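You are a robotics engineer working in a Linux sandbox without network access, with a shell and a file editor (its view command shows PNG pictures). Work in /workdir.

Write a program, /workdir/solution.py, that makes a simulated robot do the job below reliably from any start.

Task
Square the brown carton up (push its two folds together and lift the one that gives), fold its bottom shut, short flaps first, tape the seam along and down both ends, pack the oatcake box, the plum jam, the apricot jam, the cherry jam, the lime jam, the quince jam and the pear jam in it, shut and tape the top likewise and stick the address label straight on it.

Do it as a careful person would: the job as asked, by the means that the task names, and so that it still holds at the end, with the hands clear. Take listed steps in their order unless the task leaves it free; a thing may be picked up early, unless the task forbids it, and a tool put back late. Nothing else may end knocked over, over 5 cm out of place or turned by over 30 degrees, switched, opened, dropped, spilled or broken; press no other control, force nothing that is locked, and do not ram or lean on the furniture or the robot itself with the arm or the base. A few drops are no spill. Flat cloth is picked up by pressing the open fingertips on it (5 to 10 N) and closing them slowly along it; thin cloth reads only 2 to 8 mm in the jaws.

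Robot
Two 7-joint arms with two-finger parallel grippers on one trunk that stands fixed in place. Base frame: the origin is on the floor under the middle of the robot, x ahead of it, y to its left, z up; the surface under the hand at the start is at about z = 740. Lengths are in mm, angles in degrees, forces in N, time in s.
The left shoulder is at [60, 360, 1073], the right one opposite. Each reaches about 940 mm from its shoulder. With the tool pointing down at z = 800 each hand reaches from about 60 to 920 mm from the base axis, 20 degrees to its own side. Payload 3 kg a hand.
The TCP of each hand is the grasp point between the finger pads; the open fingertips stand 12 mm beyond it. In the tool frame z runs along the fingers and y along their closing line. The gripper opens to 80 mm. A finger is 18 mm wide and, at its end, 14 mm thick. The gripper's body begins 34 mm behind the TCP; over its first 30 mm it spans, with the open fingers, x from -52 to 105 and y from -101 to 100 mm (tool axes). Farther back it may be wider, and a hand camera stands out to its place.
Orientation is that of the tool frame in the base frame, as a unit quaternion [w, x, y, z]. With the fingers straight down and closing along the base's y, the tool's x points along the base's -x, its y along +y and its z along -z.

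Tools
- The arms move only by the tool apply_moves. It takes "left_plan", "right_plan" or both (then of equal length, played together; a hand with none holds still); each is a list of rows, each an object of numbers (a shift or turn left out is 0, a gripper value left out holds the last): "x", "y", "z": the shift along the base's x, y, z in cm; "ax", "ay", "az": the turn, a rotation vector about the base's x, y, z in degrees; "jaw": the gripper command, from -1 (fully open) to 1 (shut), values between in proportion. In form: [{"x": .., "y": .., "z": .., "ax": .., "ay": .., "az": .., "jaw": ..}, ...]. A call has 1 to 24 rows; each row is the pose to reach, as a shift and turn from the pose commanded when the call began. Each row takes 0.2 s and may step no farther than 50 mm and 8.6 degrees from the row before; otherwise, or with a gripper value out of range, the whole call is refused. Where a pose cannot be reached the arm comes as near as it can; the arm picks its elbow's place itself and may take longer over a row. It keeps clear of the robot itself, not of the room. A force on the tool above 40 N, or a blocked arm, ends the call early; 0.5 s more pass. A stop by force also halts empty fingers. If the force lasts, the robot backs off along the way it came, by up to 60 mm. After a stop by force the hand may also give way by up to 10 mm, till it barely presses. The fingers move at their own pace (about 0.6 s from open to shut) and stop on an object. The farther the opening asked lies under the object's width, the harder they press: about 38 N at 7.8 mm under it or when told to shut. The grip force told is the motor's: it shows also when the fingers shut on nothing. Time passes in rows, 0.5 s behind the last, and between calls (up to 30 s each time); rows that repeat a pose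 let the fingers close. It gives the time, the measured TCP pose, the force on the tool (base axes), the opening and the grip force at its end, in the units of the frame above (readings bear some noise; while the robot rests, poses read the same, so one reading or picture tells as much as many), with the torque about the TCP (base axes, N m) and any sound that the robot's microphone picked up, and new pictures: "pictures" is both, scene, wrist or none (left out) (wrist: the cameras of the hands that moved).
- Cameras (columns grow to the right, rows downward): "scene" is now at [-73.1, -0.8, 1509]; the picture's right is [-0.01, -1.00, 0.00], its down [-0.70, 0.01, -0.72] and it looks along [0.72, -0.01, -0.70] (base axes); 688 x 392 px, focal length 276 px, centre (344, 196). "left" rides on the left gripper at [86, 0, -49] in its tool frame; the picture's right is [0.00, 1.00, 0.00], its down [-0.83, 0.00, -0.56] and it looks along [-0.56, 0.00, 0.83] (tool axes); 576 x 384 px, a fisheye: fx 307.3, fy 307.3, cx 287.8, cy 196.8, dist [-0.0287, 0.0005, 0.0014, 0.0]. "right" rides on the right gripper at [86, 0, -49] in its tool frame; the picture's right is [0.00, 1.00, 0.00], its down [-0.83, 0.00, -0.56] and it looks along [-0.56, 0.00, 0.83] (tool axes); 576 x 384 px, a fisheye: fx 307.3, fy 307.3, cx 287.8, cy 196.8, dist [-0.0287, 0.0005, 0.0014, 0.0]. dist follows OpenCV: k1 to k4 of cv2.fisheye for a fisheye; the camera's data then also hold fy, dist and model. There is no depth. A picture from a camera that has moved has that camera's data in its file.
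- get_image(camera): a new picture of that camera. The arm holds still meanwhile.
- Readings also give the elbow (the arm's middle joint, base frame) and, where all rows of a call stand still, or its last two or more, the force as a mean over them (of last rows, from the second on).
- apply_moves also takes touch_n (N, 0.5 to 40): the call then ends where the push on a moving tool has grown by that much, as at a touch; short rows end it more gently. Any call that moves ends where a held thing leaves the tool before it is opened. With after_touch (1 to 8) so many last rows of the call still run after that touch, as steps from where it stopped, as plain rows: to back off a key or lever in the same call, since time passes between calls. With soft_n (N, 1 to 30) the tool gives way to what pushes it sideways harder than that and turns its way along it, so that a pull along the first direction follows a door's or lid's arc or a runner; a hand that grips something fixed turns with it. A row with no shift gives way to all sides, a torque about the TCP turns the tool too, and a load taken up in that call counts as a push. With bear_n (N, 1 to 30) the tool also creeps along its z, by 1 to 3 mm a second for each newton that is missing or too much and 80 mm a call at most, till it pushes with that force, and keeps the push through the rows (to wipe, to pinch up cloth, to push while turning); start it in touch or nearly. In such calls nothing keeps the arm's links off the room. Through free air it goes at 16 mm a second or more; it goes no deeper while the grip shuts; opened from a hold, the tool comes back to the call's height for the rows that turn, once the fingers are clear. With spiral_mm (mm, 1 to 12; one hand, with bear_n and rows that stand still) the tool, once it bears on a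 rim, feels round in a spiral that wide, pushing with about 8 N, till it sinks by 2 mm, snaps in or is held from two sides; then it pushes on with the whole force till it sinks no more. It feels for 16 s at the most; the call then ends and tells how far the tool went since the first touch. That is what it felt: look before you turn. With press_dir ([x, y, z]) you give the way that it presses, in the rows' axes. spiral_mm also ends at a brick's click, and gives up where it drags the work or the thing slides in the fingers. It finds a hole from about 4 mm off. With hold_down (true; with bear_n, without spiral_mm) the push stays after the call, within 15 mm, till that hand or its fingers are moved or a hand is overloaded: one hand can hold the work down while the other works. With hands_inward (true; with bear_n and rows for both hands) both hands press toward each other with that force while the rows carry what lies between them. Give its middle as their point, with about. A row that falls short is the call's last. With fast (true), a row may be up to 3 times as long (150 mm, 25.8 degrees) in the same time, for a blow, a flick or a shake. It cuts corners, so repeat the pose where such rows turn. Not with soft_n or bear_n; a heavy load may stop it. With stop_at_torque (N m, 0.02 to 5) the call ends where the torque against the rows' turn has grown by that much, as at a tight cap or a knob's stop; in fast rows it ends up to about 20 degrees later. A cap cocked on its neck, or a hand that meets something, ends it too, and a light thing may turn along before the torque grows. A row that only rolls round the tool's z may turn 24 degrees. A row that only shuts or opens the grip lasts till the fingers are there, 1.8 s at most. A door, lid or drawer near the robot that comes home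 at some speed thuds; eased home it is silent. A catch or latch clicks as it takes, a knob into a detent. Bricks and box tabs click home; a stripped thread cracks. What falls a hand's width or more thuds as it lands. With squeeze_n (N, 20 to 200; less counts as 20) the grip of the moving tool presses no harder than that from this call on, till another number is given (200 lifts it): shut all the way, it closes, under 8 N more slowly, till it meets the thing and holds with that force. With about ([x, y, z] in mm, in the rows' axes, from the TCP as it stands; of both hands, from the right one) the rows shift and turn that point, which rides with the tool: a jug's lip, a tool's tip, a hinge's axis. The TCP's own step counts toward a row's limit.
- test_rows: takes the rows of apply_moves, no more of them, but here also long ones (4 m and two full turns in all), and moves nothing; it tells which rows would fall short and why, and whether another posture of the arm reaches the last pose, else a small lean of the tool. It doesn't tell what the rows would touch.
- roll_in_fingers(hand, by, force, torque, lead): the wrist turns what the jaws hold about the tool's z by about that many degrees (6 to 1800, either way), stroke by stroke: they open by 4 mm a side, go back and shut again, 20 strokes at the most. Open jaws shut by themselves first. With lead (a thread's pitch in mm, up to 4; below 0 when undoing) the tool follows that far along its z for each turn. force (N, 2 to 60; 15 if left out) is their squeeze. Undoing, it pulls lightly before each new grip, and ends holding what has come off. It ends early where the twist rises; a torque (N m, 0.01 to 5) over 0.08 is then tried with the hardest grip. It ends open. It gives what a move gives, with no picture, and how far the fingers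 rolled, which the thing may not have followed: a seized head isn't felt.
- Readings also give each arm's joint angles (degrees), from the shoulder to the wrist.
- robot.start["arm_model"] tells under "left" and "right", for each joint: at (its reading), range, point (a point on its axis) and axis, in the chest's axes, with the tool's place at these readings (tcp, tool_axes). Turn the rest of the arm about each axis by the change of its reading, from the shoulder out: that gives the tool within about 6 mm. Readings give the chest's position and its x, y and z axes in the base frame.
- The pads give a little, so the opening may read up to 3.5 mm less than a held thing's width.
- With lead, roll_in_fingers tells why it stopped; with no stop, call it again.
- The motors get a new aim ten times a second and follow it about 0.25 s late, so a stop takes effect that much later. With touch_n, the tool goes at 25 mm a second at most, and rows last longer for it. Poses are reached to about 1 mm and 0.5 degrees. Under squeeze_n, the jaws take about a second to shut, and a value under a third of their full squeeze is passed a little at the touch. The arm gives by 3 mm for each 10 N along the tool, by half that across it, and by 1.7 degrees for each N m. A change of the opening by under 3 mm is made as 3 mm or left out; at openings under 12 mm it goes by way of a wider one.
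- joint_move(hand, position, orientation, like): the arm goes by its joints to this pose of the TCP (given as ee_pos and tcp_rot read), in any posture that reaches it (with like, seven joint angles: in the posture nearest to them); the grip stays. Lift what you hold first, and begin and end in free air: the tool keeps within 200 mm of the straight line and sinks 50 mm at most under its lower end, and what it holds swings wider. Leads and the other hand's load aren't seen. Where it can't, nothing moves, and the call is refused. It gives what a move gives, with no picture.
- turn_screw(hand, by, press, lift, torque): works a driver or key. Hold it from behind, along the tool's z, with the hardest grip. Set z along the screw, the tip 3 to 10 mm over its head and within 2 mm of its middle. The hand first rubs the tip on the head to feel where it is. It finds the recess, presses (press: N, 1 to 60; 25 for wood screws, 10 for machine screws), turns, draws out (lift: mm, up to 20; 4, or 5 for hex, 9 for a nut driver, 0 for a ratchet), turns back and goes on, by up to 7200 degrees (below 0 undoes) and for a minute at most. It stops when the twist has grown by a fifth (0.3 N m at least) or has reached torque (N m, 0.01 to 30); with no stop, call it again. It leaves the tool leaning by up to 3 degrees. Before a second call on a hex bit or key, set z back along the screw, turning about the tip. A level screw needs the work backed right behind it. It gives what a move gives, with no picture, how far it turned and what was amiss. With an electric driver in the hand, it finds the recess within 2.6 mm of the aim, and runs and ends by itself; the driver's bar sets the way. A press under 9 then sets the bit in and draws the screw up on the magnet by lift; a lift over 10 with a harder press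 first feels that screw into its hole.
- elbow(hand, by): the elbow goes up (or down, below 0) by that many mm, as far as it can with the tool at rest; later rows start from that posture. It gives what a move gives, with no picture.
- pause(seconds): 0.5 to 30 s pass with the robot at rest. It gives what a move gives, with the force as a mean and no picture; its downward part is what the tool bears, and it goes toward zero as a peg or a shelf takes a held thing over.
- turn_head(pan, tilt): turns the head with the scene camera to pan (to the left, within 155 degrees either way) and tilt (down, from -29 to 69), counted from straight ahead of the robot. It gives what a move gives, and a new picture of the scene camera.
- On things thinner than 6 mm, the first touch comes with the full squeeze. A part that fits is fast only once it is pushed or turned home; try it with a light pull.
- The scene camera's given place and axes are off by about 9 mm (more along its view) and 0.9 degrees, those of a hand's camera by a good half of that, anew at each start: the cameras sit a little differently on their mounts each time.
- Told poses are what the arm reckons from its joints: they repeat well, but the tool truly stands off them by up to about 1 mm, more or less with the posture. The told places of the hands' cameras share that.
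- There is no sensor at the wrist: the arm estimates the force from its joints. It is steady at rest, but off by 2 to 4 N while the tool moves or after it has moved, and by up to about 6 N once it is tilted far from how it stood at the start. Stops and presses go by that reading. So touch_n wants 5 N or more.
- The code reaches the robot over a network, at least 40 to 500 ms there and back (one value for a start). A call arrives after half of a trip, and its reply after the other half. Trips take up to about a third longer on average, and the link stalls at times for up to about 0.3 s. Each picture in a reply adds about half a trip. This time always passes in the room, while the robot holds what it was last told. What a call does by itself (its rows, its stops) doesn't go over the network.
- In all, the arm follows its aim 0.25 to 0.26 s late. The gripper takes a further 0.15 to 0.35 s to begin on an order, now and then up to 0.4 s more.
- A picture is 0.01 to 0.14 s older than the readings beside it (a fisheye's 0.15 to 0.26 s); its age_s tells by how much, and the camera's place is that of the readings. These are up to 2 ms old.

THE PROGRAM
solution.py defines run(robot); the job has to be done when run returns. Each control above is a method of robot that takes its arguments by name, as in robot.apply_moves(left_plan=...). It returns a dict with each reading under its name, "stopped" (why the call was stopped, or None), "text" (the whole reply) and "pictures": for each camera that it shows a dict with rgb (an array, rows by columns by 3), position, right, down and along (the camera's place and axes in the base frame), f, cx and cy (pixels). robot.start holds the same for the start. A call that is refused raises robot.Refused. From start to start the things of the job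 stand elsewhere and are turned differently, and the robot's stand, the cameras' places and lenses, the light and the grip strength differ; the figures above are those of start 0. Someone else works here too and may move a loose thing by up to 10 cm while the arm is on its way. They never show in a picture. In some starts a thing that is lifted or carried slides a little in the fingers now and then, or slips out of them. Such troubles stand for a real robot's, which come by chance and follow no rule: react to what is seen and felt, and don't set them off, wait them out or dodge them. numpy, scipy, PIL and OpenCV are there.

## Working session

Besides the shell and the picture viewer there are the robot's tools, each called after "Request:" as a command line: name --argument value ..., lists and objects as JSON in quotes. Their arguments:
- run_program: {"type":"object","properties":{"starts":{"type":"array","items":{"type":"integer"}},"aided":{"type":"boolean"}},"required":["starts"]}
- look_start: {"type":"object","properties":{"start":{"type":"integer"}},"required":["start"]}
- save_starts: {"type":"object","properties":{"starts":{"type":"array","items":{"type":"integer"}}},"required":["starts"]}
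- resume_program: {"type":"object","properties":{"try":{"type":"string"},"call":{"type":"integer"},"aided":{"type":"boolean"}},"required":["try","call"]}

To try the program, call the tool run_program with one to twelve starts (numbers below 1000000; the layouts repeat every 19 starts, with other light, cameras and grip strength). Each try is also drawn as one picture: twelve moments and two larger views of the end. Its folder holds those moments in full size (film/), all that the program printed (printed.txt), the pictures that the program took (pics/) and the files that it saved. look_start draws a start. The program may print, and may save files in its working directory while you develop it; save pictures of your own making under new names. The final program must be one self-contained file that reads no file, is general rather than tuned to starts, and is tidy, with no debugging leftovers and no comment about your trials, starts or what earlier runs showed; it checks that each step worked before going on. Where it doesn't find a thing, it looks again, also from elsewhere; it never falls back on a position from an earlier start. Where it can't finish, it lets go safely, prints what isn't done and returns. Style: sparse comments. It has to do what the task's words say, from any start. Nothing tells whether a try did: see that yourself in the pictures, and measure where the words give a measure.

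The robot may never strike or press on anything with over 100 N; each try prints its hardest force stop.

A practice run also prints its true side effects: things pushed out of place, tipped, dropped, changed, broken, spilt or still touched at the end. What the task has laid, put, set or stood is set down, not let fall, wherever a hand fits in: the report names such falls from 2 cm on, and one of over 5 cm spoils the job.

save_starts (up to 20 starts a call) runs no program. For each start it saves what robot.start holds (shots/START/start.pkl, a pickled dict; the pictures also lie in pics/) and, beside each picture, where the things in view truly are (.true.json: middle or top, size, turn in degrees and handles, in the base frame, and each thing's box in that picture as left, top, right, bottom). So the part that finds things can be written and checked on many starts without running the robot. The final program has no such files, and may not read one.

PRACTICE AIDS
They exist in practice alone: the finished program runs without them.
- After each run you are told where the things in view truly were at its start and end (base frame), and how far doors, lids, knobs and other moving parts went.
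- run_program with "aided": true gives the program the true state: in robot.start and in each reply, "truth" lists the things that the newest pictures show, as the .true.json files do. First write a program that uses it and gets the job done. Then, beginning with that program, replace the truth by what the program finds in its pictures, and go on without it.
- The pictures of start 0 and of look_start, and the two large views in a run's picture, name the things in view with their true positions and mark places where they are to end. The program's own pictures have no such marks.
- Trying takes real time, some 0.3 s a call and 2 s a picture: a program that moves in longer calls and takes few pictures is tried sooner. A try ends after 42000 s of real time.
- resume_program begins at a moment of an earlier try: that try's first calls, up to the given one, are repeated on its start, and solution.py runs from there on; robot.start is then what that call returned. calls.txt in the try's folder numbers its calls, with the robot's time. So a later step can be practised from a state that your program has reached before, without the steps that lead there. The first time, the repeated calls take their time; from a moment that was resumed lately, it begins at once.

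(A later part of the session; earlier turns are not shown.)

Request:
run_program --starts '[65,67,68,69,70,71,72,73]' --aided true

```text
start 65: the program ran to its end; ended at 1226 s after 542 calls; force stops 0; side effects: none; picture: runs/106_start65/film.png
truly, at the start (base frame, mm): oatcake box middle [715.0, 450.0, 770.0], turned -6.0 degrees; brown carton inside top [675.0, 170.0, 828.0], turned -90.0 degrees; plum jam middle [703.0, 516.0, 772.0], turned -88.0 degrees; apricot jam middle [584.0, 451.0, 772.0], turned 3.0 degrees; cherry jam middle [720.0, 356.0, 772.0], turned -169.0 degrees; lime jam middle [598.0, -366.0, 772.0], turned -56.0 degrees; quince jam middle [588.0, -277.0, 772.0], turned -41.0 degrees; pear jam middle [690.0, -187.0, 772.0], turned -75.0 degrees; address label middle [845.0, 395.0, 815.0], turned -90.0 degrees; brown carton back bottom flap middle [626.0, 0.0, 752.0], turned to 0.0 degrees (shut 90.0, open 0.0); brown carton back wall middle [720.0, 0.0, 752.0], turned to 178.0 degrees (shut 90.0, open 0.0); brown carton front bottom flap middle [626.0, 170.0, 742.0], turned to 0.0 degrees (shut 90.0, open 0.0); brown carton left bottom flap middle [630.0, 205.0, 749.0], turned to 0.0 degrees (shut 90.0, open 0.0); brown carton back top flap middle [814.0, 0.0, 752.0], turned to 0.0 degrees (shut 90.0, open 0.0); brown carton left wall middle [720.0, 205.0, 749.0], turned to 2.0 degrees (shut 90.0, open 0.0)
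truly, at the end (base frame, mm): brown carton middle [709.0, -45.0, 792.0], turned -100.0 degrees; address label middle [665.0, -41.0, 845.0], turned 169.0 degrees; brown carton right top flap middle [609.0, -107.0, 839.0], turned to 89.7 degrees (shut 90.0, open 0.0); brown carton right wall middle [601.0, -150.0, 792.0], turned to 89.8 degrees (shut 90.0, open 0.0); brown carton back top flap middle [580.0, -22.0, 843.0], turned to 90.0 degrees (shut 90.0, open 0.0); brown carton front top flap middle [666.0, -38.0, 843.0], turned to 90.0 degrees (shut 90.0, open 0.0); brown carton back wall middle [538.0, -15.0, 792.0], turned to 90.2 degrees (shut 90.0, open 0.0); brown carton left top flap middle [637.0, 47.0, 839.0], turned to 89.7 degrees (shut 90.0, open 0.0); blue tape gun middle [830.0, -270.0, 769.0], turned 10.0 degrees; brown carton left wall middle [645.0, 90.0, 792.0], turned to 89.8 degrees (shut 90.0, open 0.0); label feeder middle [871.0, 395.0, 777.0], turned -90.0 degrees
truly, parts that move: brown carton back bottom flap turns from 90 (shut) to 0 (open) degrees: 0 at the start, 0 to 90 on the way, 90 at the end; brown carton back wall turns from 90 (shut) to 0 (open) degrees: 178 at the start, 45 to 178 on the way, 90.2 at the end; brown carton front bottom flap turns from 90 (shut) to 0 (open) degrees: 0 at the start, 0 to 90.1 on the way, 90 at the end; brown carton left bottom flap turns from 90 (shut) to 0 (open) degrees: 0 at the start, 0 to 101.2 on the way, 89.7 at the end; brown carton back top flap turns from 90 (shut) to 0 (open) degrees: 0 at the start, -41.1 to 90.1 on the way, 90 at the end; brown carton left wall turns from 90 (shut) to 0 (open) degrees: 2 at the start, 2 to 135 on the way, 89.8 at the end; brown carton left top flap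 turns from 90 (shut) to 0 (open) degrees: 0 at the start, -110.3 to 101.9 on the way, 89.7 at the end; brown carton right bottom flap turns from 90 (shut) to 0 (open) degrees: -0 at the start, -0 to 100.6 on the way, 89.7 at the end
done 537 1221

start 67: the program ran to its end; ended at 1135 s after 498 calls; force stops 0; side effects: none; picture: runs/106_start67/film.png
truly, at the start (base frame, mm): brown carton middle [720.0, 70.0, 742.0], turned -90.0 degrees; oatcake box middle [591.0, 286.0, 770.0], turned -71.0 degrees; brown carton inside top [675.0, 70.0, 828.0], turned -90.0 degrees; plum jam middle [817.0, 415.0, 772.0], turned -59.0 degrees; apricot jam middle [722.0, 248.0, 772.0], turned -165.0 degrees; cherry jam middle [639.0, 424.0, 772.0], turned -73.0 degrees; lime jam middle [567.0, -307.0, 772.0], turned -147.0 degrees; quince jam middle [597.0, -423.0, 772.0], turned -159.0 degrees; pear jam middle [690.0, -287.0, 772.0], turned -75.0 degrees; address label middle [845.0, 295.0, 815.0], turned -90.0 degrees; brown carton back bottom flap middle [626.0, -100.0, 752.0], turned to 0.0 degrees (shut 90.0, open 0.0); brown carton right bottom flap middle [630.0, -135.0, 745.0], turned to -0.0 degrees (shut 90.0, open 0.0); brown carton back wall middle [720.0, -100.0, 752.0], turned to 178.0 degrees (shut 90.0, open 0.0); brown carton left bottom flap middle [630.0, 105.0, 749.0], turned to 0.0 degrees (shut 90.0, open 0.0); brown carton front bottom flap middle [626.0, 70.0, 742.0], turned to 0.0 degrees (shut 90.0, open 0.0); brown carton back top flap middle [814.0, -100.0, 752.0], turned to 0.0 degrees (shut 90.0, open 0.0)
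truly, at the end (base frame, mm): brown carton middle [704.0, -42.0, 792.0], turned -100.0 degrees; address label middle [664.0, -30.0, 845.0], turned 170.0 degrees; brown carton right top flap middle [605.0, -104.0, 839.0], turned to 89.9 degrees (shut 90.0, open 0.0); brown carton right wall middle [597.0, -146.0, 792.0], turned to 89.9 degrees (shut 90.0, open 0.0); brown carton left top flap middle [633.0, 51.0, 839.0], turned to 89.9 degrees (shut 90.0, open 0.0); brown carton left wall middle [640.0, 94.0, 792.0], turned to 89.9 degrees (shut 90.0, open 0.0); brown carton back top flap middle [576.0, -19.0, 843.0], turned to 90.2 degrees (shut 90.0, open 0.0); brown carton front top flap middle [662.0, -34.0, 843.0], turned to 90.2 degrees (shut 90.0, open 0.0); brown carton back wall middle [533.0, -11.0, 792.0], turned to 90.1 degrees (shut 90.0, open 0.0); blue tape gun middle [839.0, -370.0, 769.0], turned 11.0 degrees; label feeder middle [871.0, 295.0, 777.0], turned -90.0 degrees
truly, parts that move: brown carton back bottom flap turns from 90 (shut) to 0 (open) degrees: 0 at the start, 0 to 90.3 on the way, 90 at the end; brown carton right bottom flap turns from 90 (shut) to 0 (open) degrees: -0 at the start, -0 to 101.1 on the way, 89.7 at the end; brown carton back wall turns from 90 (shut) to 0 (open) degrees: 178 at the start, 45 to 178 on the way, 90.1 at the end; brown carton left bottom flap turns from 90 (shut) to 0 (open) degrees: 0 at the start, 0 to 102 on the way, 89.7 at the end; brown carton front bottom flap turns from 90 (shut) to 0 (open) degrees: 0 at the start, 0 to 90.2 on the way, 90 at the end; brown carton back top flap turns from 90 (shut) to 0 (open) degrees: 0 at the start, -40 to 90.3 on the way, 90.2 at the end; brown carton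 left wall turns from 90 (shut) to 0 (open) degrees: 2 at the start, 2 to 135 on the way, 89.9 at the end; brown carton left top flap turns from 90 (shut) to 0 (open) degrees: 0 at the start, -111.5 to 101.3 on the way, 89.9 at the end
done 498 1153

start 68: the program ran to its end; ended at 350 s after 164 calls; force stops 0; side effects: none; picture: runs/106_start68/film.png
truly, at the start (base frame, mm): oatcake box middle [666.0, 417.0, 770.0], turned -14.0 degrees; brown carton inside top [665.0, 195.0, 828.0], turned -93.0 degrees; plum jam middle [776.0, 540.0, 772.0], turned 118.0 degrees; apricot jam middle [664.0, 530.0, 772.0], turned -15.0 degrees; cherry jam middle [787.0, 362.0, 772.0], turned 86.0 degrees; lime jam middle [650.0, -210.0, 772.0], turned -99.0 degrees; quince jam middle [644.0, -322.0, 772.0], turned -120.0 degrees; pear jam middle [732.0, -204.0, 772.0], turned -72.0 degrees; address label middle [931.0, 382.0, 815.0], turned -84.0 degrees; brown carton back bottom flap middle [607.0, 28.0, 752.0], turned to 0.0 degrees (shut 90.0, open 0.0); brown carton back wall middle [700.0, 23.0, 752.0], turned to 178.0 degrees (shut 90.0, open 0.0); brown carton back top flap middle [794.0, 18.0, 752.0], turned to 0.0 degrees (shut 90.0, open 0.0); brown carton left bottom flap middle [622.0, 232.0, 749.0], turned to 0.0 degrees (shut 90.0, open 0.0); brown carton front bottom flap middle [616.0, 197.0, 742.0], turned to 0.0 degrees (shut 90.0, open 0.0); brown carton left wall middle [711.0, 227.0, 749.0], turned to 2.0 degrees (shut 90.0, open 0.0); brown carton front top flap middle [803.0, 187.0, 742.0], turned to 0.0 degrees (shut 90.0, open 0.0)
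truly, at the end (base frame, mm): brown carton middle [720.0, 132.0, 742.0], turned -94.0 degrees; oatcake box middle [798.0, 458.0, 770.0], turned 0.0 degrees; brown carton inside top [676.0, 135.0, 828.0], turned -94.0 degrees; plum jam middle [776.0, 540.0, 772.0], turned 118.0 degrees; apricot jam middle [664.0, 530.0, 772.0], turned -15.0 degrees; cherry jam middle [641.0, 410.0, 772.0], turned 85.0 degrees; lime jam middle [627.0, -431.0, 772.0], turned -39.0 degrees; quince jam middle [747.0, -373.0, 772.0], turned -120.0 degrees; pear jam middle [794.0, -240.0, 772.0], turned -72.0 degrees; address label middle [931.0, 382.0, 815.0], turned -84.0 degrees; brown carton left wall middle [723.0, 174.0, 777.0], turned to 22.1 degrees (shut 90.0, open 0.0); brown carton left bottom flap middle [633.0, 181.0, 778.0], turned to -0.4 degrees (shut 90.0, open 0.0); brown carton left top flap middle [813.0, 168.0, 777.0], turned to 0.0 degrees (shut 90.0, open 0.0); brown carton back wall middle [709.0, -25.0, 810.0], turned to 157.9 degrees (shut 90.0, open 0.0); brown carton right wall middle [706.0, -67.0, 774.0], turned to 22.1 degrees (shut 90.0, open 0.0); brown carton back top flap middle [802.0, -32.0, 810.0], turned to -0.1 degrees (shut 90.0, open 0.0)
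truly, parts that move: brown carton back bottom flap turns from 90 (shut) to 0 (open) degrees: 0 at the start, 0 to 0 on the way, -0 at the end; brown carton back wall turns from 90 (shut) to 0 (open) degrees: 178 at the start, 45 to 178 on the way, 157.9 at the end; brown carton back top flap turns from 90 (shut) to 0 (open) degrees: 0 at the start, -0.1 to 0 on the way, -0.1 at the end; brown carton left bottom flap turns from 90 (shut) to 0 (open) degrees: 0 at the start, -0.5 to 0 on the way, -0.4 at the end; brown carton front bottom flap turns from 90 (shut) to 0 (open) degrees: 0 at the start, 0 to 1 on the way, 0.9 at the end; brown carton left wall turns from 90 (shut) to 0 (open) degrees: 2 at the start, 2 to 135 on the way, 22.1 at the end; brown carton front top flap turns from 90 (shut) to 0 (open) degrees: 0 at the start, 0 to 0.7 on the way, 0.7 at the end; brown carton left top flap turns from 90 (shut) to 0 (open) degrees: 0 at the start, 0 to 0 on the way, 0 at the end
FAIL 3 standing it bottom up 162 <lambda>:1895>tumble:1698 Trouble('the hands get no hold on the carton')

start 69: the program ran to its end; ended at 1119 s after 509 calls; force stops 1, the hardest at 51 N; side effects: none; picture: runs/106_start69/film.png
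truly, at the start (base frame, mm): brown carton middle [720.0, 70.0, 742.0], turned -90.0 degrees; oatcake box middle [806.0, 414.0, 770.0], turned 142.0 degrees; brown carton inside top [675.0, 70.0, 828.0], turned -90.0 degrees; plum jam middle [901.0, 144.0, 772.0], turned -10.0 degrees; apricot jam middle [560.0, 375.0, 772.0], turned -144.0 degrees; cherry jam middle [750.0, 246.0, 772.0], turned -175.0 degrees; lime jam middle [560.0, -296.0, 772.0], turned 59.0 degrees; quince jam middle [558.0, -387.0, 772.0], turned 37.0 degrees; pear jam middle [690.0, -287.0, 772.0], turned -75.0 degrees; address label middle [845.0, 295.0, 815.0], turned -90.0 degrees; brown carton back bottom flap middle [626.0, -100.0, 752.0], turned to 0.0 degrees (shut 90.0, open 0.0); brown carton back wall middle [720.0, -100.0, 752.0], turned to 178.0 degrees (shut 90.0, open 0.0); brown carton back top flap middle [814.0, -100.0, 752.0], turned to 0.0 degrees (shut 90.0, open 0.0); brown carton front bottom flap middle [626.0, 70.0, 742.0], turned to 0.0 degrees (shut 90.0, open 0.0); blue tape gun middle [834.0, -371.0, 769.0], turned 10.0 degrees; brown carton left bottom flap middle [630.0, 105.0, 749.0], turned to 0.0 degrees (shut 90.0, open 0.0)
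truly, at the end (base frame, mm): brown carton middle [707.0, -46.0, 792.0], turned -100.0 degrees; address label middle [668.0, -46.0, 845.0], turned 171.0 degrees; brown carton right top flap middle [608.0, -108.0, 839.0], turned to 89.9 degrees (shut 90.0, open 0.0); brown carton right wall middle [600.0, -150.0, 792.0], turned to 89.9 degrees (shut 90.0, open 0.0); brown carton left top flap middle [636.0, 47.0, 839.0], turned to 89.9 degrees (shut 90.0, open 0.0); brown carton left wall middle [643.0, 90.0, 792.0], turned to 89.9 degrees (shut 90.0, open 0.0); brown carton back top flap middle [579.0, -23.0, 843.0], turned to 90.2 degrees (shut 90.0, open 0.0); brown carton front top flap middle [665.0, -38.0, 843.0], turned to 90.2 degrees (shut 90.0, open 0.0); blue tape gun middle [833.0, -371.0, 769.0], turned 11.0 degrees; brown carton back wall middle [536.0, -15.0, 792.0], turned to 90.1 degrees (shut 90.0, open 0.0); label feeder middle [871.0, 295.0, 777.0], turned -90.0 degrees
truly, parts that move: brown carton back bottom flap turns from 90 (shut) to 0 (open) degrees: 0 at the start, 0 to 90.1 on the way, 90 at the end; brown carton back wall turns from 90 (shut) to 0 (open) degrees: 178 at the start, 45.1 to 178 on the way, 90.1 at the end; brown carton back top flap turns from 90 (shut) to 0 (open) degrees: 0 at the start, -39.3 to 90.3 on the way, 90.2 at the end; brown carton front bottom flap turns from 90 (shut) to 0 (open) degrees: 0 at the start, 0 to 90.1 on the way, 90 at the end; brown carton left bottom flap turns from 90 (shut) to 0 (open) degrees: 0 at the start, 0 to 101.2 on the way, 89.7 at the end; brown carton left wall turns from 90 (shut) to 0 (open) degrees: 2 at the start, 2 to 134.9 on the way, 89.9 at the end; brown carton left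 top flap turns from 90 (shut) to 0 (open) degrees: 0 at the start, -111.8 to 101.5 on the way, 89.9 at the end; brown carton right bottom flap turns from 90 (shut) to 0 (open) degrees: -0 at the start, -0 to 100.8 on the way, 89.7 at the end
done 509 1141

start 70: the program ran to its end; ended at 1164 s after 533 calls; force stops 0; side effects: none; picture: runs/106_start70/film.png
truly, at the start (base frame, mm): brown carton middle [665.0, 173.0, 742.0], turned -67.0 degrees; oatcake box middle [619.0, 498.0, 770.0], turned 0.0 degrees; brown carton inside top [624.0, 156.0, 828.0], turned -67.0 degrees; plum jam middle [716.0, 401.0, 772.0], turned -44.0 degrees; apricot jam middle [744.0, 552.0, 772.0], turned -98.0 degrees; cherry jam middle [951.0, 234.0, 772.0], turned -174.0 degrees; lime jam middle [592.0, -159.0, 772.0], turned 46.0 degrees; quince jam middle [584.0, -284.0, 772.0], turned 21.0 degrees; pear jam middle [756.0, -166.0, 772.0], turned -54.0 degrees; address label middle [877.0, 376.0, 815.0], turned -98.0 degrees; brown carton back bottom flap middle [644.0, -20.0, 752.0], turned to 0.0 degrees (shut 90.0, open 0.0); brown carton back wall middle [730.0, 17.0, 752.0], turned to 178.0 degrees (shut 90.0, open 0.0); blue tape gun middle [835.0, -279.0, 769.0], turned 13.0 degrees; brown carton left bottom flap middle [568.0, 171.0, 749.0], turned to 0.0 degrees (shut 90.0, open 0.0); brown carton back top flap middle [817.0, 53.0, 752.0], turned to 0.0 degrees (shut 90.0, open 0.0); brown carton left wall middle [651.0, 206.0, 749.0], turned to 2.0 degrees (shut 90.0, open 0.0)
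truly, at the end (base frame, mm): brown carton middle [706.0, -45.0, 792.0], turned -100.0 degrees; address label middle [666.0, -36.0, 845.0], turned 169.0 degrees; brown carton right top flap middle [607.0, -107.0, 839.0], turned to 89.7 degrees (shut 90.0, open 0.0); brown carton right wall middle [599.0, -149.0, 792.0], turned to 89.8 degrees (shut 90.0, open 0.0); brown carton back top flap middle [578.0, -22.0, 843.0], turned to 89.9 degrees (shut 90.0, open 0.0); brown carton front top flap middle [664.0, -37.0, 843.0], turned to 90.0 degrees (shut 90.0, open 0.0); brown carton back wall middle [535.0, -14.0, 792.0], turned to 90.2 degrees (shut 90.0, open 0.0); brown carton left top flap middle [635.0, 48.0, 839.0], turned to 89.7 degrees (shut 90.0, open 0.0); blue tape gun middle [837.0, -278.0, 769.0], turned 13.0 degrees; brown carton left wall middle [642.0, 91.0, 792.0], turned to 89.8 degrees (shut 90.0, open 0.0); label feeder middle [902.0, 372.0, 777.0], turned -98.0 degrees
truly, parts that move: brown carton back bottom flap turns from 90 (shut) to 0 (open) degrees: 0 at the start, 0 to 90 on the way, 90 at the end; brown carton back wall turns from 90 (shut) to 0 (open) degrees: 178 at the start, 45 to 178 on the way, 90.2 at the end; brown carton left bottom flap turns from 90 (shut) to 0 (open) degrees: 0 at the start, 0 to 101.6 on the way, 89.7 at the end; brown carton back top flap turns from 90 (shut) to 0 (open) degrees: 0 at the start, -39.2 to 90 on the way, 89.9 at the end; brown carton left wall turns from 90 (shut) to 0 (open) degrees: 2 at the start, 2 to 135 on the way, 89.8 at the end; brown carton left top flap turns from 90 (shut) to 0 (open) degrees: 0 at the start, -110.8 to 101.7 on the way, 89.7 at the end; brown carton front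 bottom flap turns from 90 (shut) to 0 (open) degrees: 0 at the start, 0 to 90 on the way, 90 at the end; brown carton front top flap turns from 90 (shut) to 0 (open) degrees: 0 at the start, -41.8 to 90.1 on the way, 90 at the end
done 533 1175

start 71: the program ran to its end; ended at 1085 s after 500 calls; force stops 0; side effects: none; picture: runs/106_start71/film.png
truly, at the start (base frame, mm): oatcake box middle [723.0, 428.0, 770.0], turned -12.0 degrees; brown carton inside top [643.0, 123.0, 828.0], turned -92.0 degrees; plum jam middle [598.0, 420.0, 772.0], turned 108.0 degrees; apricot jam middle [602.0, 526.0, 772.0], turned -135.0 degrees; cherry jam middle [663.0, 308.0, 772.0], turned -134.0 degrees; lime jam middle [613.0, -225.0, 772.0], turned 7.0 degrees; quince jam middle [582.0, -362.0, 772.0], turned -105.0 degrees; pear jam middle [702.0, -201.0, 772.0], turned -88.0 degrees; address label middle [865.0, 324.0, 815.0], turned -95.0 degrees; brown carton back bottom flap middle [587.0, -45.0, 752.0], turned to 0.0 degrees (shut 90.0, open 0.0); brown carton left bottom flap middle [599.0, 160.0, 749.0], turned to 0.0 degrees (shut 90.0, open 0.0); brown carton front bottom flap middle [594.0, 125.0, 742.0], turned to 0.0 degrees (shut 90.0, open 0.0); brown carton back wall middle [680.0, -49.0, 752.0], turned to 178.0 degrees (shut 90.0, open 0.0); brown carton left wall middle [689.0, 156.0, 749.0], turned to 2.0 degrees (shut 90.0, open 0.0)
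truly, at the end (base frame, mm): brown carton middle [708.0, -43.0, 792.0], turned -100.0 degrees; address label middle [668.0, -42.0, 845.0], turned 171.0 degrees; brown carton right top flap middle [609.0, -106.0, 839.0], turned to 89.9 degrees (shut 90.0, open 0.0); brown carton right wall middle [602.0, -148.0, 792.0], turned to 89.9 degrees (shut 90.0, open 0.0); brown carton back top flap middle [579.0, -21.0, 843.0], turned to 90.2 degrees (shut 90.0, open 0.0); brown carton front top flap middle [665.0, -36.0, 843.0], turned to 90.2 degrees (shut 90.0, open 0.0); brown carton left wall middle [643.0, 92.0, 792.0], turned to 89.9 degrees (shut 90.0, open 0.0); brown carton back wall middle [537.0, -14.0, 792.0], turned to 90.1 degrees (shut 90.0, open 0.0); brown carton left top flap middle [636.0, 49.0, 839.0], turned to 89.9 degrees (shut 90.0, open 0.0); blue tape gun middle [858.0, -294.0, 769.0], turned 4.0 degrees; label feeder middle [891.0, 322.0, 777.0], turned -95.0 degrees
truly, parts that move: brown carton back bottom flap turns from 90 (shut) to 0 (open) degrees: 0 at the start, 0 to 90.3 on the way, 90 at the end; brown carton left bottom flap turns from 90 (shut) to 0 (open) degrees: 0 at the start, 0 to 102 on the way, 89.7 at the end; brown carton front bottom flap turns from 90 (shut) to 0 (open) degrees: 0 at the start, 0 to 90.3 on the way, 90 at the end; brown carton back wall turns from 90 (shut) to 0 (open) degrees: 178 at the start, 45.3 to 178 on the way, 90.1 at the end; brown carton left wall turns from 90 (shut) to 0 (open) degrees: 2 at the start, 2 to 134.7 on the way, 89.9 at the end; brown carton left top flap turns from 90 (shut) to 0 (open) degrees: 0 at the start, -112.2 to 101.8 on the way, 89.9 at the end; brown carton right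 bottom flap turns from 90 (shut) to 0 (open) degrees: -0 at the start, -0 to 100.9 on the way, 89.8 at the end; brown carton front top flap turns from 90 (shut) to 0 (open) degrees: 0 at the start, -42.5 to 90.3 on the way, 90.2 at the end
done 500 1102

start 72: the program ran to its end; ended at 668 s after 312 calls; force stops 0; side effects: parcel jar is still touched; picture: runs/106_start72/film.png
truly, at the start (base frame, mm): brown carton middle [695.0, 106.0, 742.0], turned -78.0 degrees; oatcake box middle [783.0, 423.0, 770.0], turned 158.0 degrees; brown carton inside top [652.0, 97.0, 828.0], turned -78.0 degrees; plum jam middle [661.0, 293.0, 772.0], turned 42.0 degrees; apricot jam middle [664.0, 400.0, 772.0], turned 167.0 degrees; cherry jam middle [781.0, 303.0, 772.0], turned -119.0 degrees; lime jam middle [650.0, -226.0, 772.0], turned 106.0 degrees; quince jam middle [674.0, -336.0, 772.0], turned 67.0 degrees; pear jam middle [736.0, -227.0, 772.0], turned -77.0 degrees; address label middle [941.0, 284.0, 815.0], turned -77.0 degrees; brown carton back bottom flap middle [638.0, -80.0, 752.0], turned to 0.0 degrees (shut 90.0, open 0.0); brown carton left bottom flap middle [600.0, 122.0, 749.0], turned to 0.0 degrees (shut 90.0, open 0.0); brown carton front bottom flap middle [603.0, 87.0, 742.0], turned to 0.0 degrees (shut 90.0, open 0.0); brown carton left wall middle [688.0, 140.0, 749.0], turned to 2.0 degrees (shut 90.0, open 0.0); brown carton back wall middle [730.0, -60.0, 752.0], turned to 178.0 degrees (shut 90.0, open 0.0); brown carton left top flap middle [776.0, 159.0, 749.0], turned to 0.0 degrees (shut 90.0, open 0.0)
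truly, at the end (base frame, mm): brown carton middle [763.0, -79.0, 792.0], turned -103.0 degrees; oatcake box middle [705.0, -66.0, 773.0], turned 167.0 degrees; brown carton inside top [679.0, -59.0, 748.0], turned -103.0 degrees; plum jam middle [749.0, 0.0, 779.0], turned 40.0 degrees; apricot jam middle [647.0, 22.0, 779.0], turned -51.0 degrees; cherry jam middle [565.0, 300.0, 1052.0], turned -109.0 degrees; lime jam middle [775.0, -456.0, 772.0], turned 76.0 degrees; quince jam middle [620.0, -432.0, 772.0], turned 67.0 degrees; pear jam middle [692.0, -469.0, 772.0], turned -77.0 degrees; address label middle [941.0, 284.0, 815.0], turned -77.0 degrees; brown carton right top flap middle [643.0, -213.0, 863.0], turned to -57.1 degrees (shut 90.0, open 0.0); brown carton right wall middle [651.0, -178.0, 792.0], turned to 89.9 degrees (shut 90.0, open 0.0); brown carton front top flap middle [776.0, -82.0, 884.0], turned to -17.9 degrees (shut 90.0, open 0.0); brown carton back top flap middle [582.0, -37.0, 884.0], turned to -17.1 degrees (shut 90.0, open 0.0); brown carton left top flap middle [715.0, 95.0, 862.0], turned to -57.8 degrees (shut 90.0, open 0.0); brown carton right bottom flap middle [661.0, -136.0, 745.0], turned to 89.7 degrees (shut 90.0, open 0.0)
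truly, parts that move: brown carton back bottom flap turns from 90 (shut) to 0 (open) degrees: 0 at the start, 0 to 90.1 on the way, 90 at the end; brown carton left bottom flap turns from 90 (shut) to 0 (open) degrees: 0 at the start, 0 to 101.3 on the way, 89.7 at the end; brown carton front bottom flap turns from 90 (shut) to 0 (open) degrees: 0 at the start, 0 to 90.1 on the way, 90 at the end; brown carton left wall turns from 90 (shut) to 0 (open) degrees: 2 at the start, 2 to 135 on the way, 89.9 at the end; brown carton back wall turns from 90 (shut) to 0 (open) degrees: 178 at the start, 45 to 178 on the way, 90.1 at the end; brown carton left top flap turns from 90 (shut) to 0 (open) degrees: 0 at the start, -112.3 to 0 on the way, -57.8 at the end; brown carton back top flap turns from 90 (shut) to 0 (open) degrees: 0 at the start, -39.5 to 0.8 on the way, -17.1 at the end; brown carton front top flap turns from 90 (shut) to 0 (open) degrees: 0 at the start, -40.9 to 0.3 on the way, -17.9 at the end
FAIL 8 packing 310 pack:1812><genexpr>:1812>handle:1462><lambda>:1812>stow:1826>put:1402>travel:787>require:31 Trouble('no safe way for the arm')

start 73: the program ran to its end; ended at 1169 s after 504 calls; force stops 0; side effects: none; picture: runs/106_start73/film.png
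truly, at the start (base frame, mm): brown carton middle [720.0, 70.0, 742.0], turned -90.0 degrees; oatcake box middle [676.0, 333.0, 770.0], turned -53.0 degrees; brown carton inside top [675.0, 70.0, 828.0], turned -90.0 degrees; plum jam middle [680.0, 443.0, 772.0], turned 55.0 degrees; apricot jam middle [567.0, 257.0, 772.0], turned 54.0 degrees; cherry jam middle [910.0, 162.0, 772.0], turned 176.0 degrees; lime jam middle [558.0, -276.0, 772.0], turned -160.0 degrees; quince jam middle [556.0, -380.0, 772.0], turned -180.0 degrees; pear jam middle [618.0, -466.0, 772.0], turned 157.0 degrees; address label middle [845.0, 295.0, 815.0], turned -90.0 degrees; brown carton back bottom flap middle [626.0, -100.0, 752.0], turned to 0.0 degrees (shut 90.0, open 0.0); brown carton back wall middle [720.0, -100.0, 752.0], turned to 178.0 degrees (shut 90.0, open 0.0); brown carton back top flap middle [814.0, -100.0, 752.0], turned to 0.0 degrees (shut 90.0, open 0.0); brown carton left bottom flap middle [630.0, 105.0, 749.0], turned to 0.0 degrees (shut 90.0, open 0.0); label feeder middle [871.0, 295.0, 777.0], turned -90.0 degrees; brown carton left wall middle [720.0, 105.0, 749.0], turned to 2.0 degrees (shut 90.0, open 0.0)
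truly, at the end (base frame, mm): brown carton middle [704.0, -42.0, 792.0], turned -100.0 degrees; address label middle [663.0, -30.0, 845.0], turned 170.0 degrees; brown carton right top flap middle [605.0, -104.0, 839.0], turned to 89.7 degrees (shut 90.0, open 0.0); brown carton right wall middle [597.0, -147.0, 792.0], turned to 89.9 degrees (shut 90.0, open 0.0); brown carton left top flap middle [632.0, 51.0, 839.0], turned to 89.7 degrees (shut 90.0, open 0.0); brown carton left wall middle [640.0, 93.0, 792.0], turned to 89.9 degrees (shut 90.0, open 0.0); brown carton back top flap middle [575.0, -19.0, 843.0], turned to 90.0 degrees (shut 90.0, open 0.0); brown carton front top flap middle [661.0, -34.0, 843.0], turned to 90.0 degrees (shut 90.0, open 0.0); brown carton back wall middle [533.0, -12.0, 792.0], turned to 90.1 degrees (shut 90.0, open 0.0); blue tape gun middle [835.0, -369.0, 769.0], turned 10.0 degrees; label feeder middle [871.0, 295.0, 777.0], turned -90.0 degrees
truly, parts that move: brown carton back bottom flap turns from 90 (shut) to 0 (open) degrees: 0 at the start, 0 to 90 on the way, 90 at the end; brown carton back wall turns from 90 (shut) to 0 (open) degrees: 178 at the start, 45 to 178 on the way, 90.1 at the end; brown carton back top flap turns from 90 (shut) to 0 (open) degrees: 0 at the start, -38.4 to 90.1 on the way, 90 at the end; brown carton left bottom flap turns from 90 (shut) to 0 (open) degrees: 0 at the start, 0 to 101.8 on the way, 89.7 at the end; brown carton left wall turns from 90 (shut) to 0 (open) degrees: 2 at the start, 2 to 135 on the way, 89.9 at the end; brown carton front bottom flap turns from 90 (shut) to 0 (open) degrees: 0 at the start, 0 to 90 on the way, 90 at the end; brown carton left top flap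 turns from 90 (shut) to 0 (open) degrees: 0 at the start, -111 to 101.8 on the way, 89.7 at the end; brown carton right bottom flap turns from 90 (shut) to 0 (open) degrees: -0 at the start, -0 to 100.8 on the way, 89.7 at the end
done 504 1185
```

```bash
cd /workdir; ls; ls src dev; wc -l src/*.py; ls -d runs/* 2>/dev/null | tail -12; ls -d */ | head -30
```

```text
__pycache__
dev
pics
runs
shots
solution.py
src
src_075
src_095
src_105
start0
v
dev:
cam.py
data.py
e.py
e1.py
ed.py
fake.py
fakejob.py
flap.py
flap2.py
flap3.py
flip.py
kin.py
last.sh
lay.py
lg.py
lib.py
lib0.py
mc.py
mk.sh
pack.py
sheet.py
swivel.py
t1.py
t10.py
t11.py
t12.py
t13.py
t14.py
t15.py
t16.py
t17.py
t18.py
t19.py
t2.py
t20.py
t21.py
t22.py
t23.py
t24.py
t25.py
t26.py
t27.py
t28.py
t29.py
t3.py
t30.py
t31.py
t32.py
t33.py
t34.py
t35.py
t36.py
t37.py
t4.py
t40.py
t41.py
t42.py
t43.py
t44.py
t45.py
t46.py
t47.py
t48.py
t49.py
t5.py
t50.py
t51.py
t52.py
t53.py
t54.py
t55.py
t56.py
t57.py
t58.py
t59.py
t6.py
t60.py
t61.py
t62.py
t63.py
t64.py
t65.py
t66.py
t67.py
t68.py
t69.py
t7.py
t70.py
t71.py
t72.py
t73.py
t74.py
t75.py
t76.py
t77.py
t78.py
t79.py
t8.py
t9.py
tape.py
top.py
turn.py

src:
dbg.py
go.sh
mk.sh
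p1_core.py
p2_view.py
p3_pilot.py
p4_moves.py
p5_carton.py
p6_job.py
x_card.py
x_fall.py
x_fine.py
x_lay.py
x_survey.py
x_tuck.py
x_up.py
    92 src/dbg.py
   300 src/p1_core.py
   339 src/p2_view.py
   183 src/p3_pilot.py
   229 src/p4_moves.py
   117 src/p5_carton.py
   758 src/p6_job.py
     4 src/x_card.py
    46 src/x_fall.py
    12 src/x_fine.py
    17 src/x_lay.py
    13 src/x_survey.py
    34 src/x_tuck.py
    14 src/x_up.py
  2158 total
runs/102_start55
runs/103_start53
runs/104_start53
runs/105_start53
runs/106_start65
runs/106_start67
runs/106_start68
runs/106_start69
runs/106_start70
runs/106_start71
runs/106_start72
runs/106_start73
__pycache__/
dev/
pics/
runs/
shots/
src/
src_075/
src_095/
src_105/
start0/
v/
```

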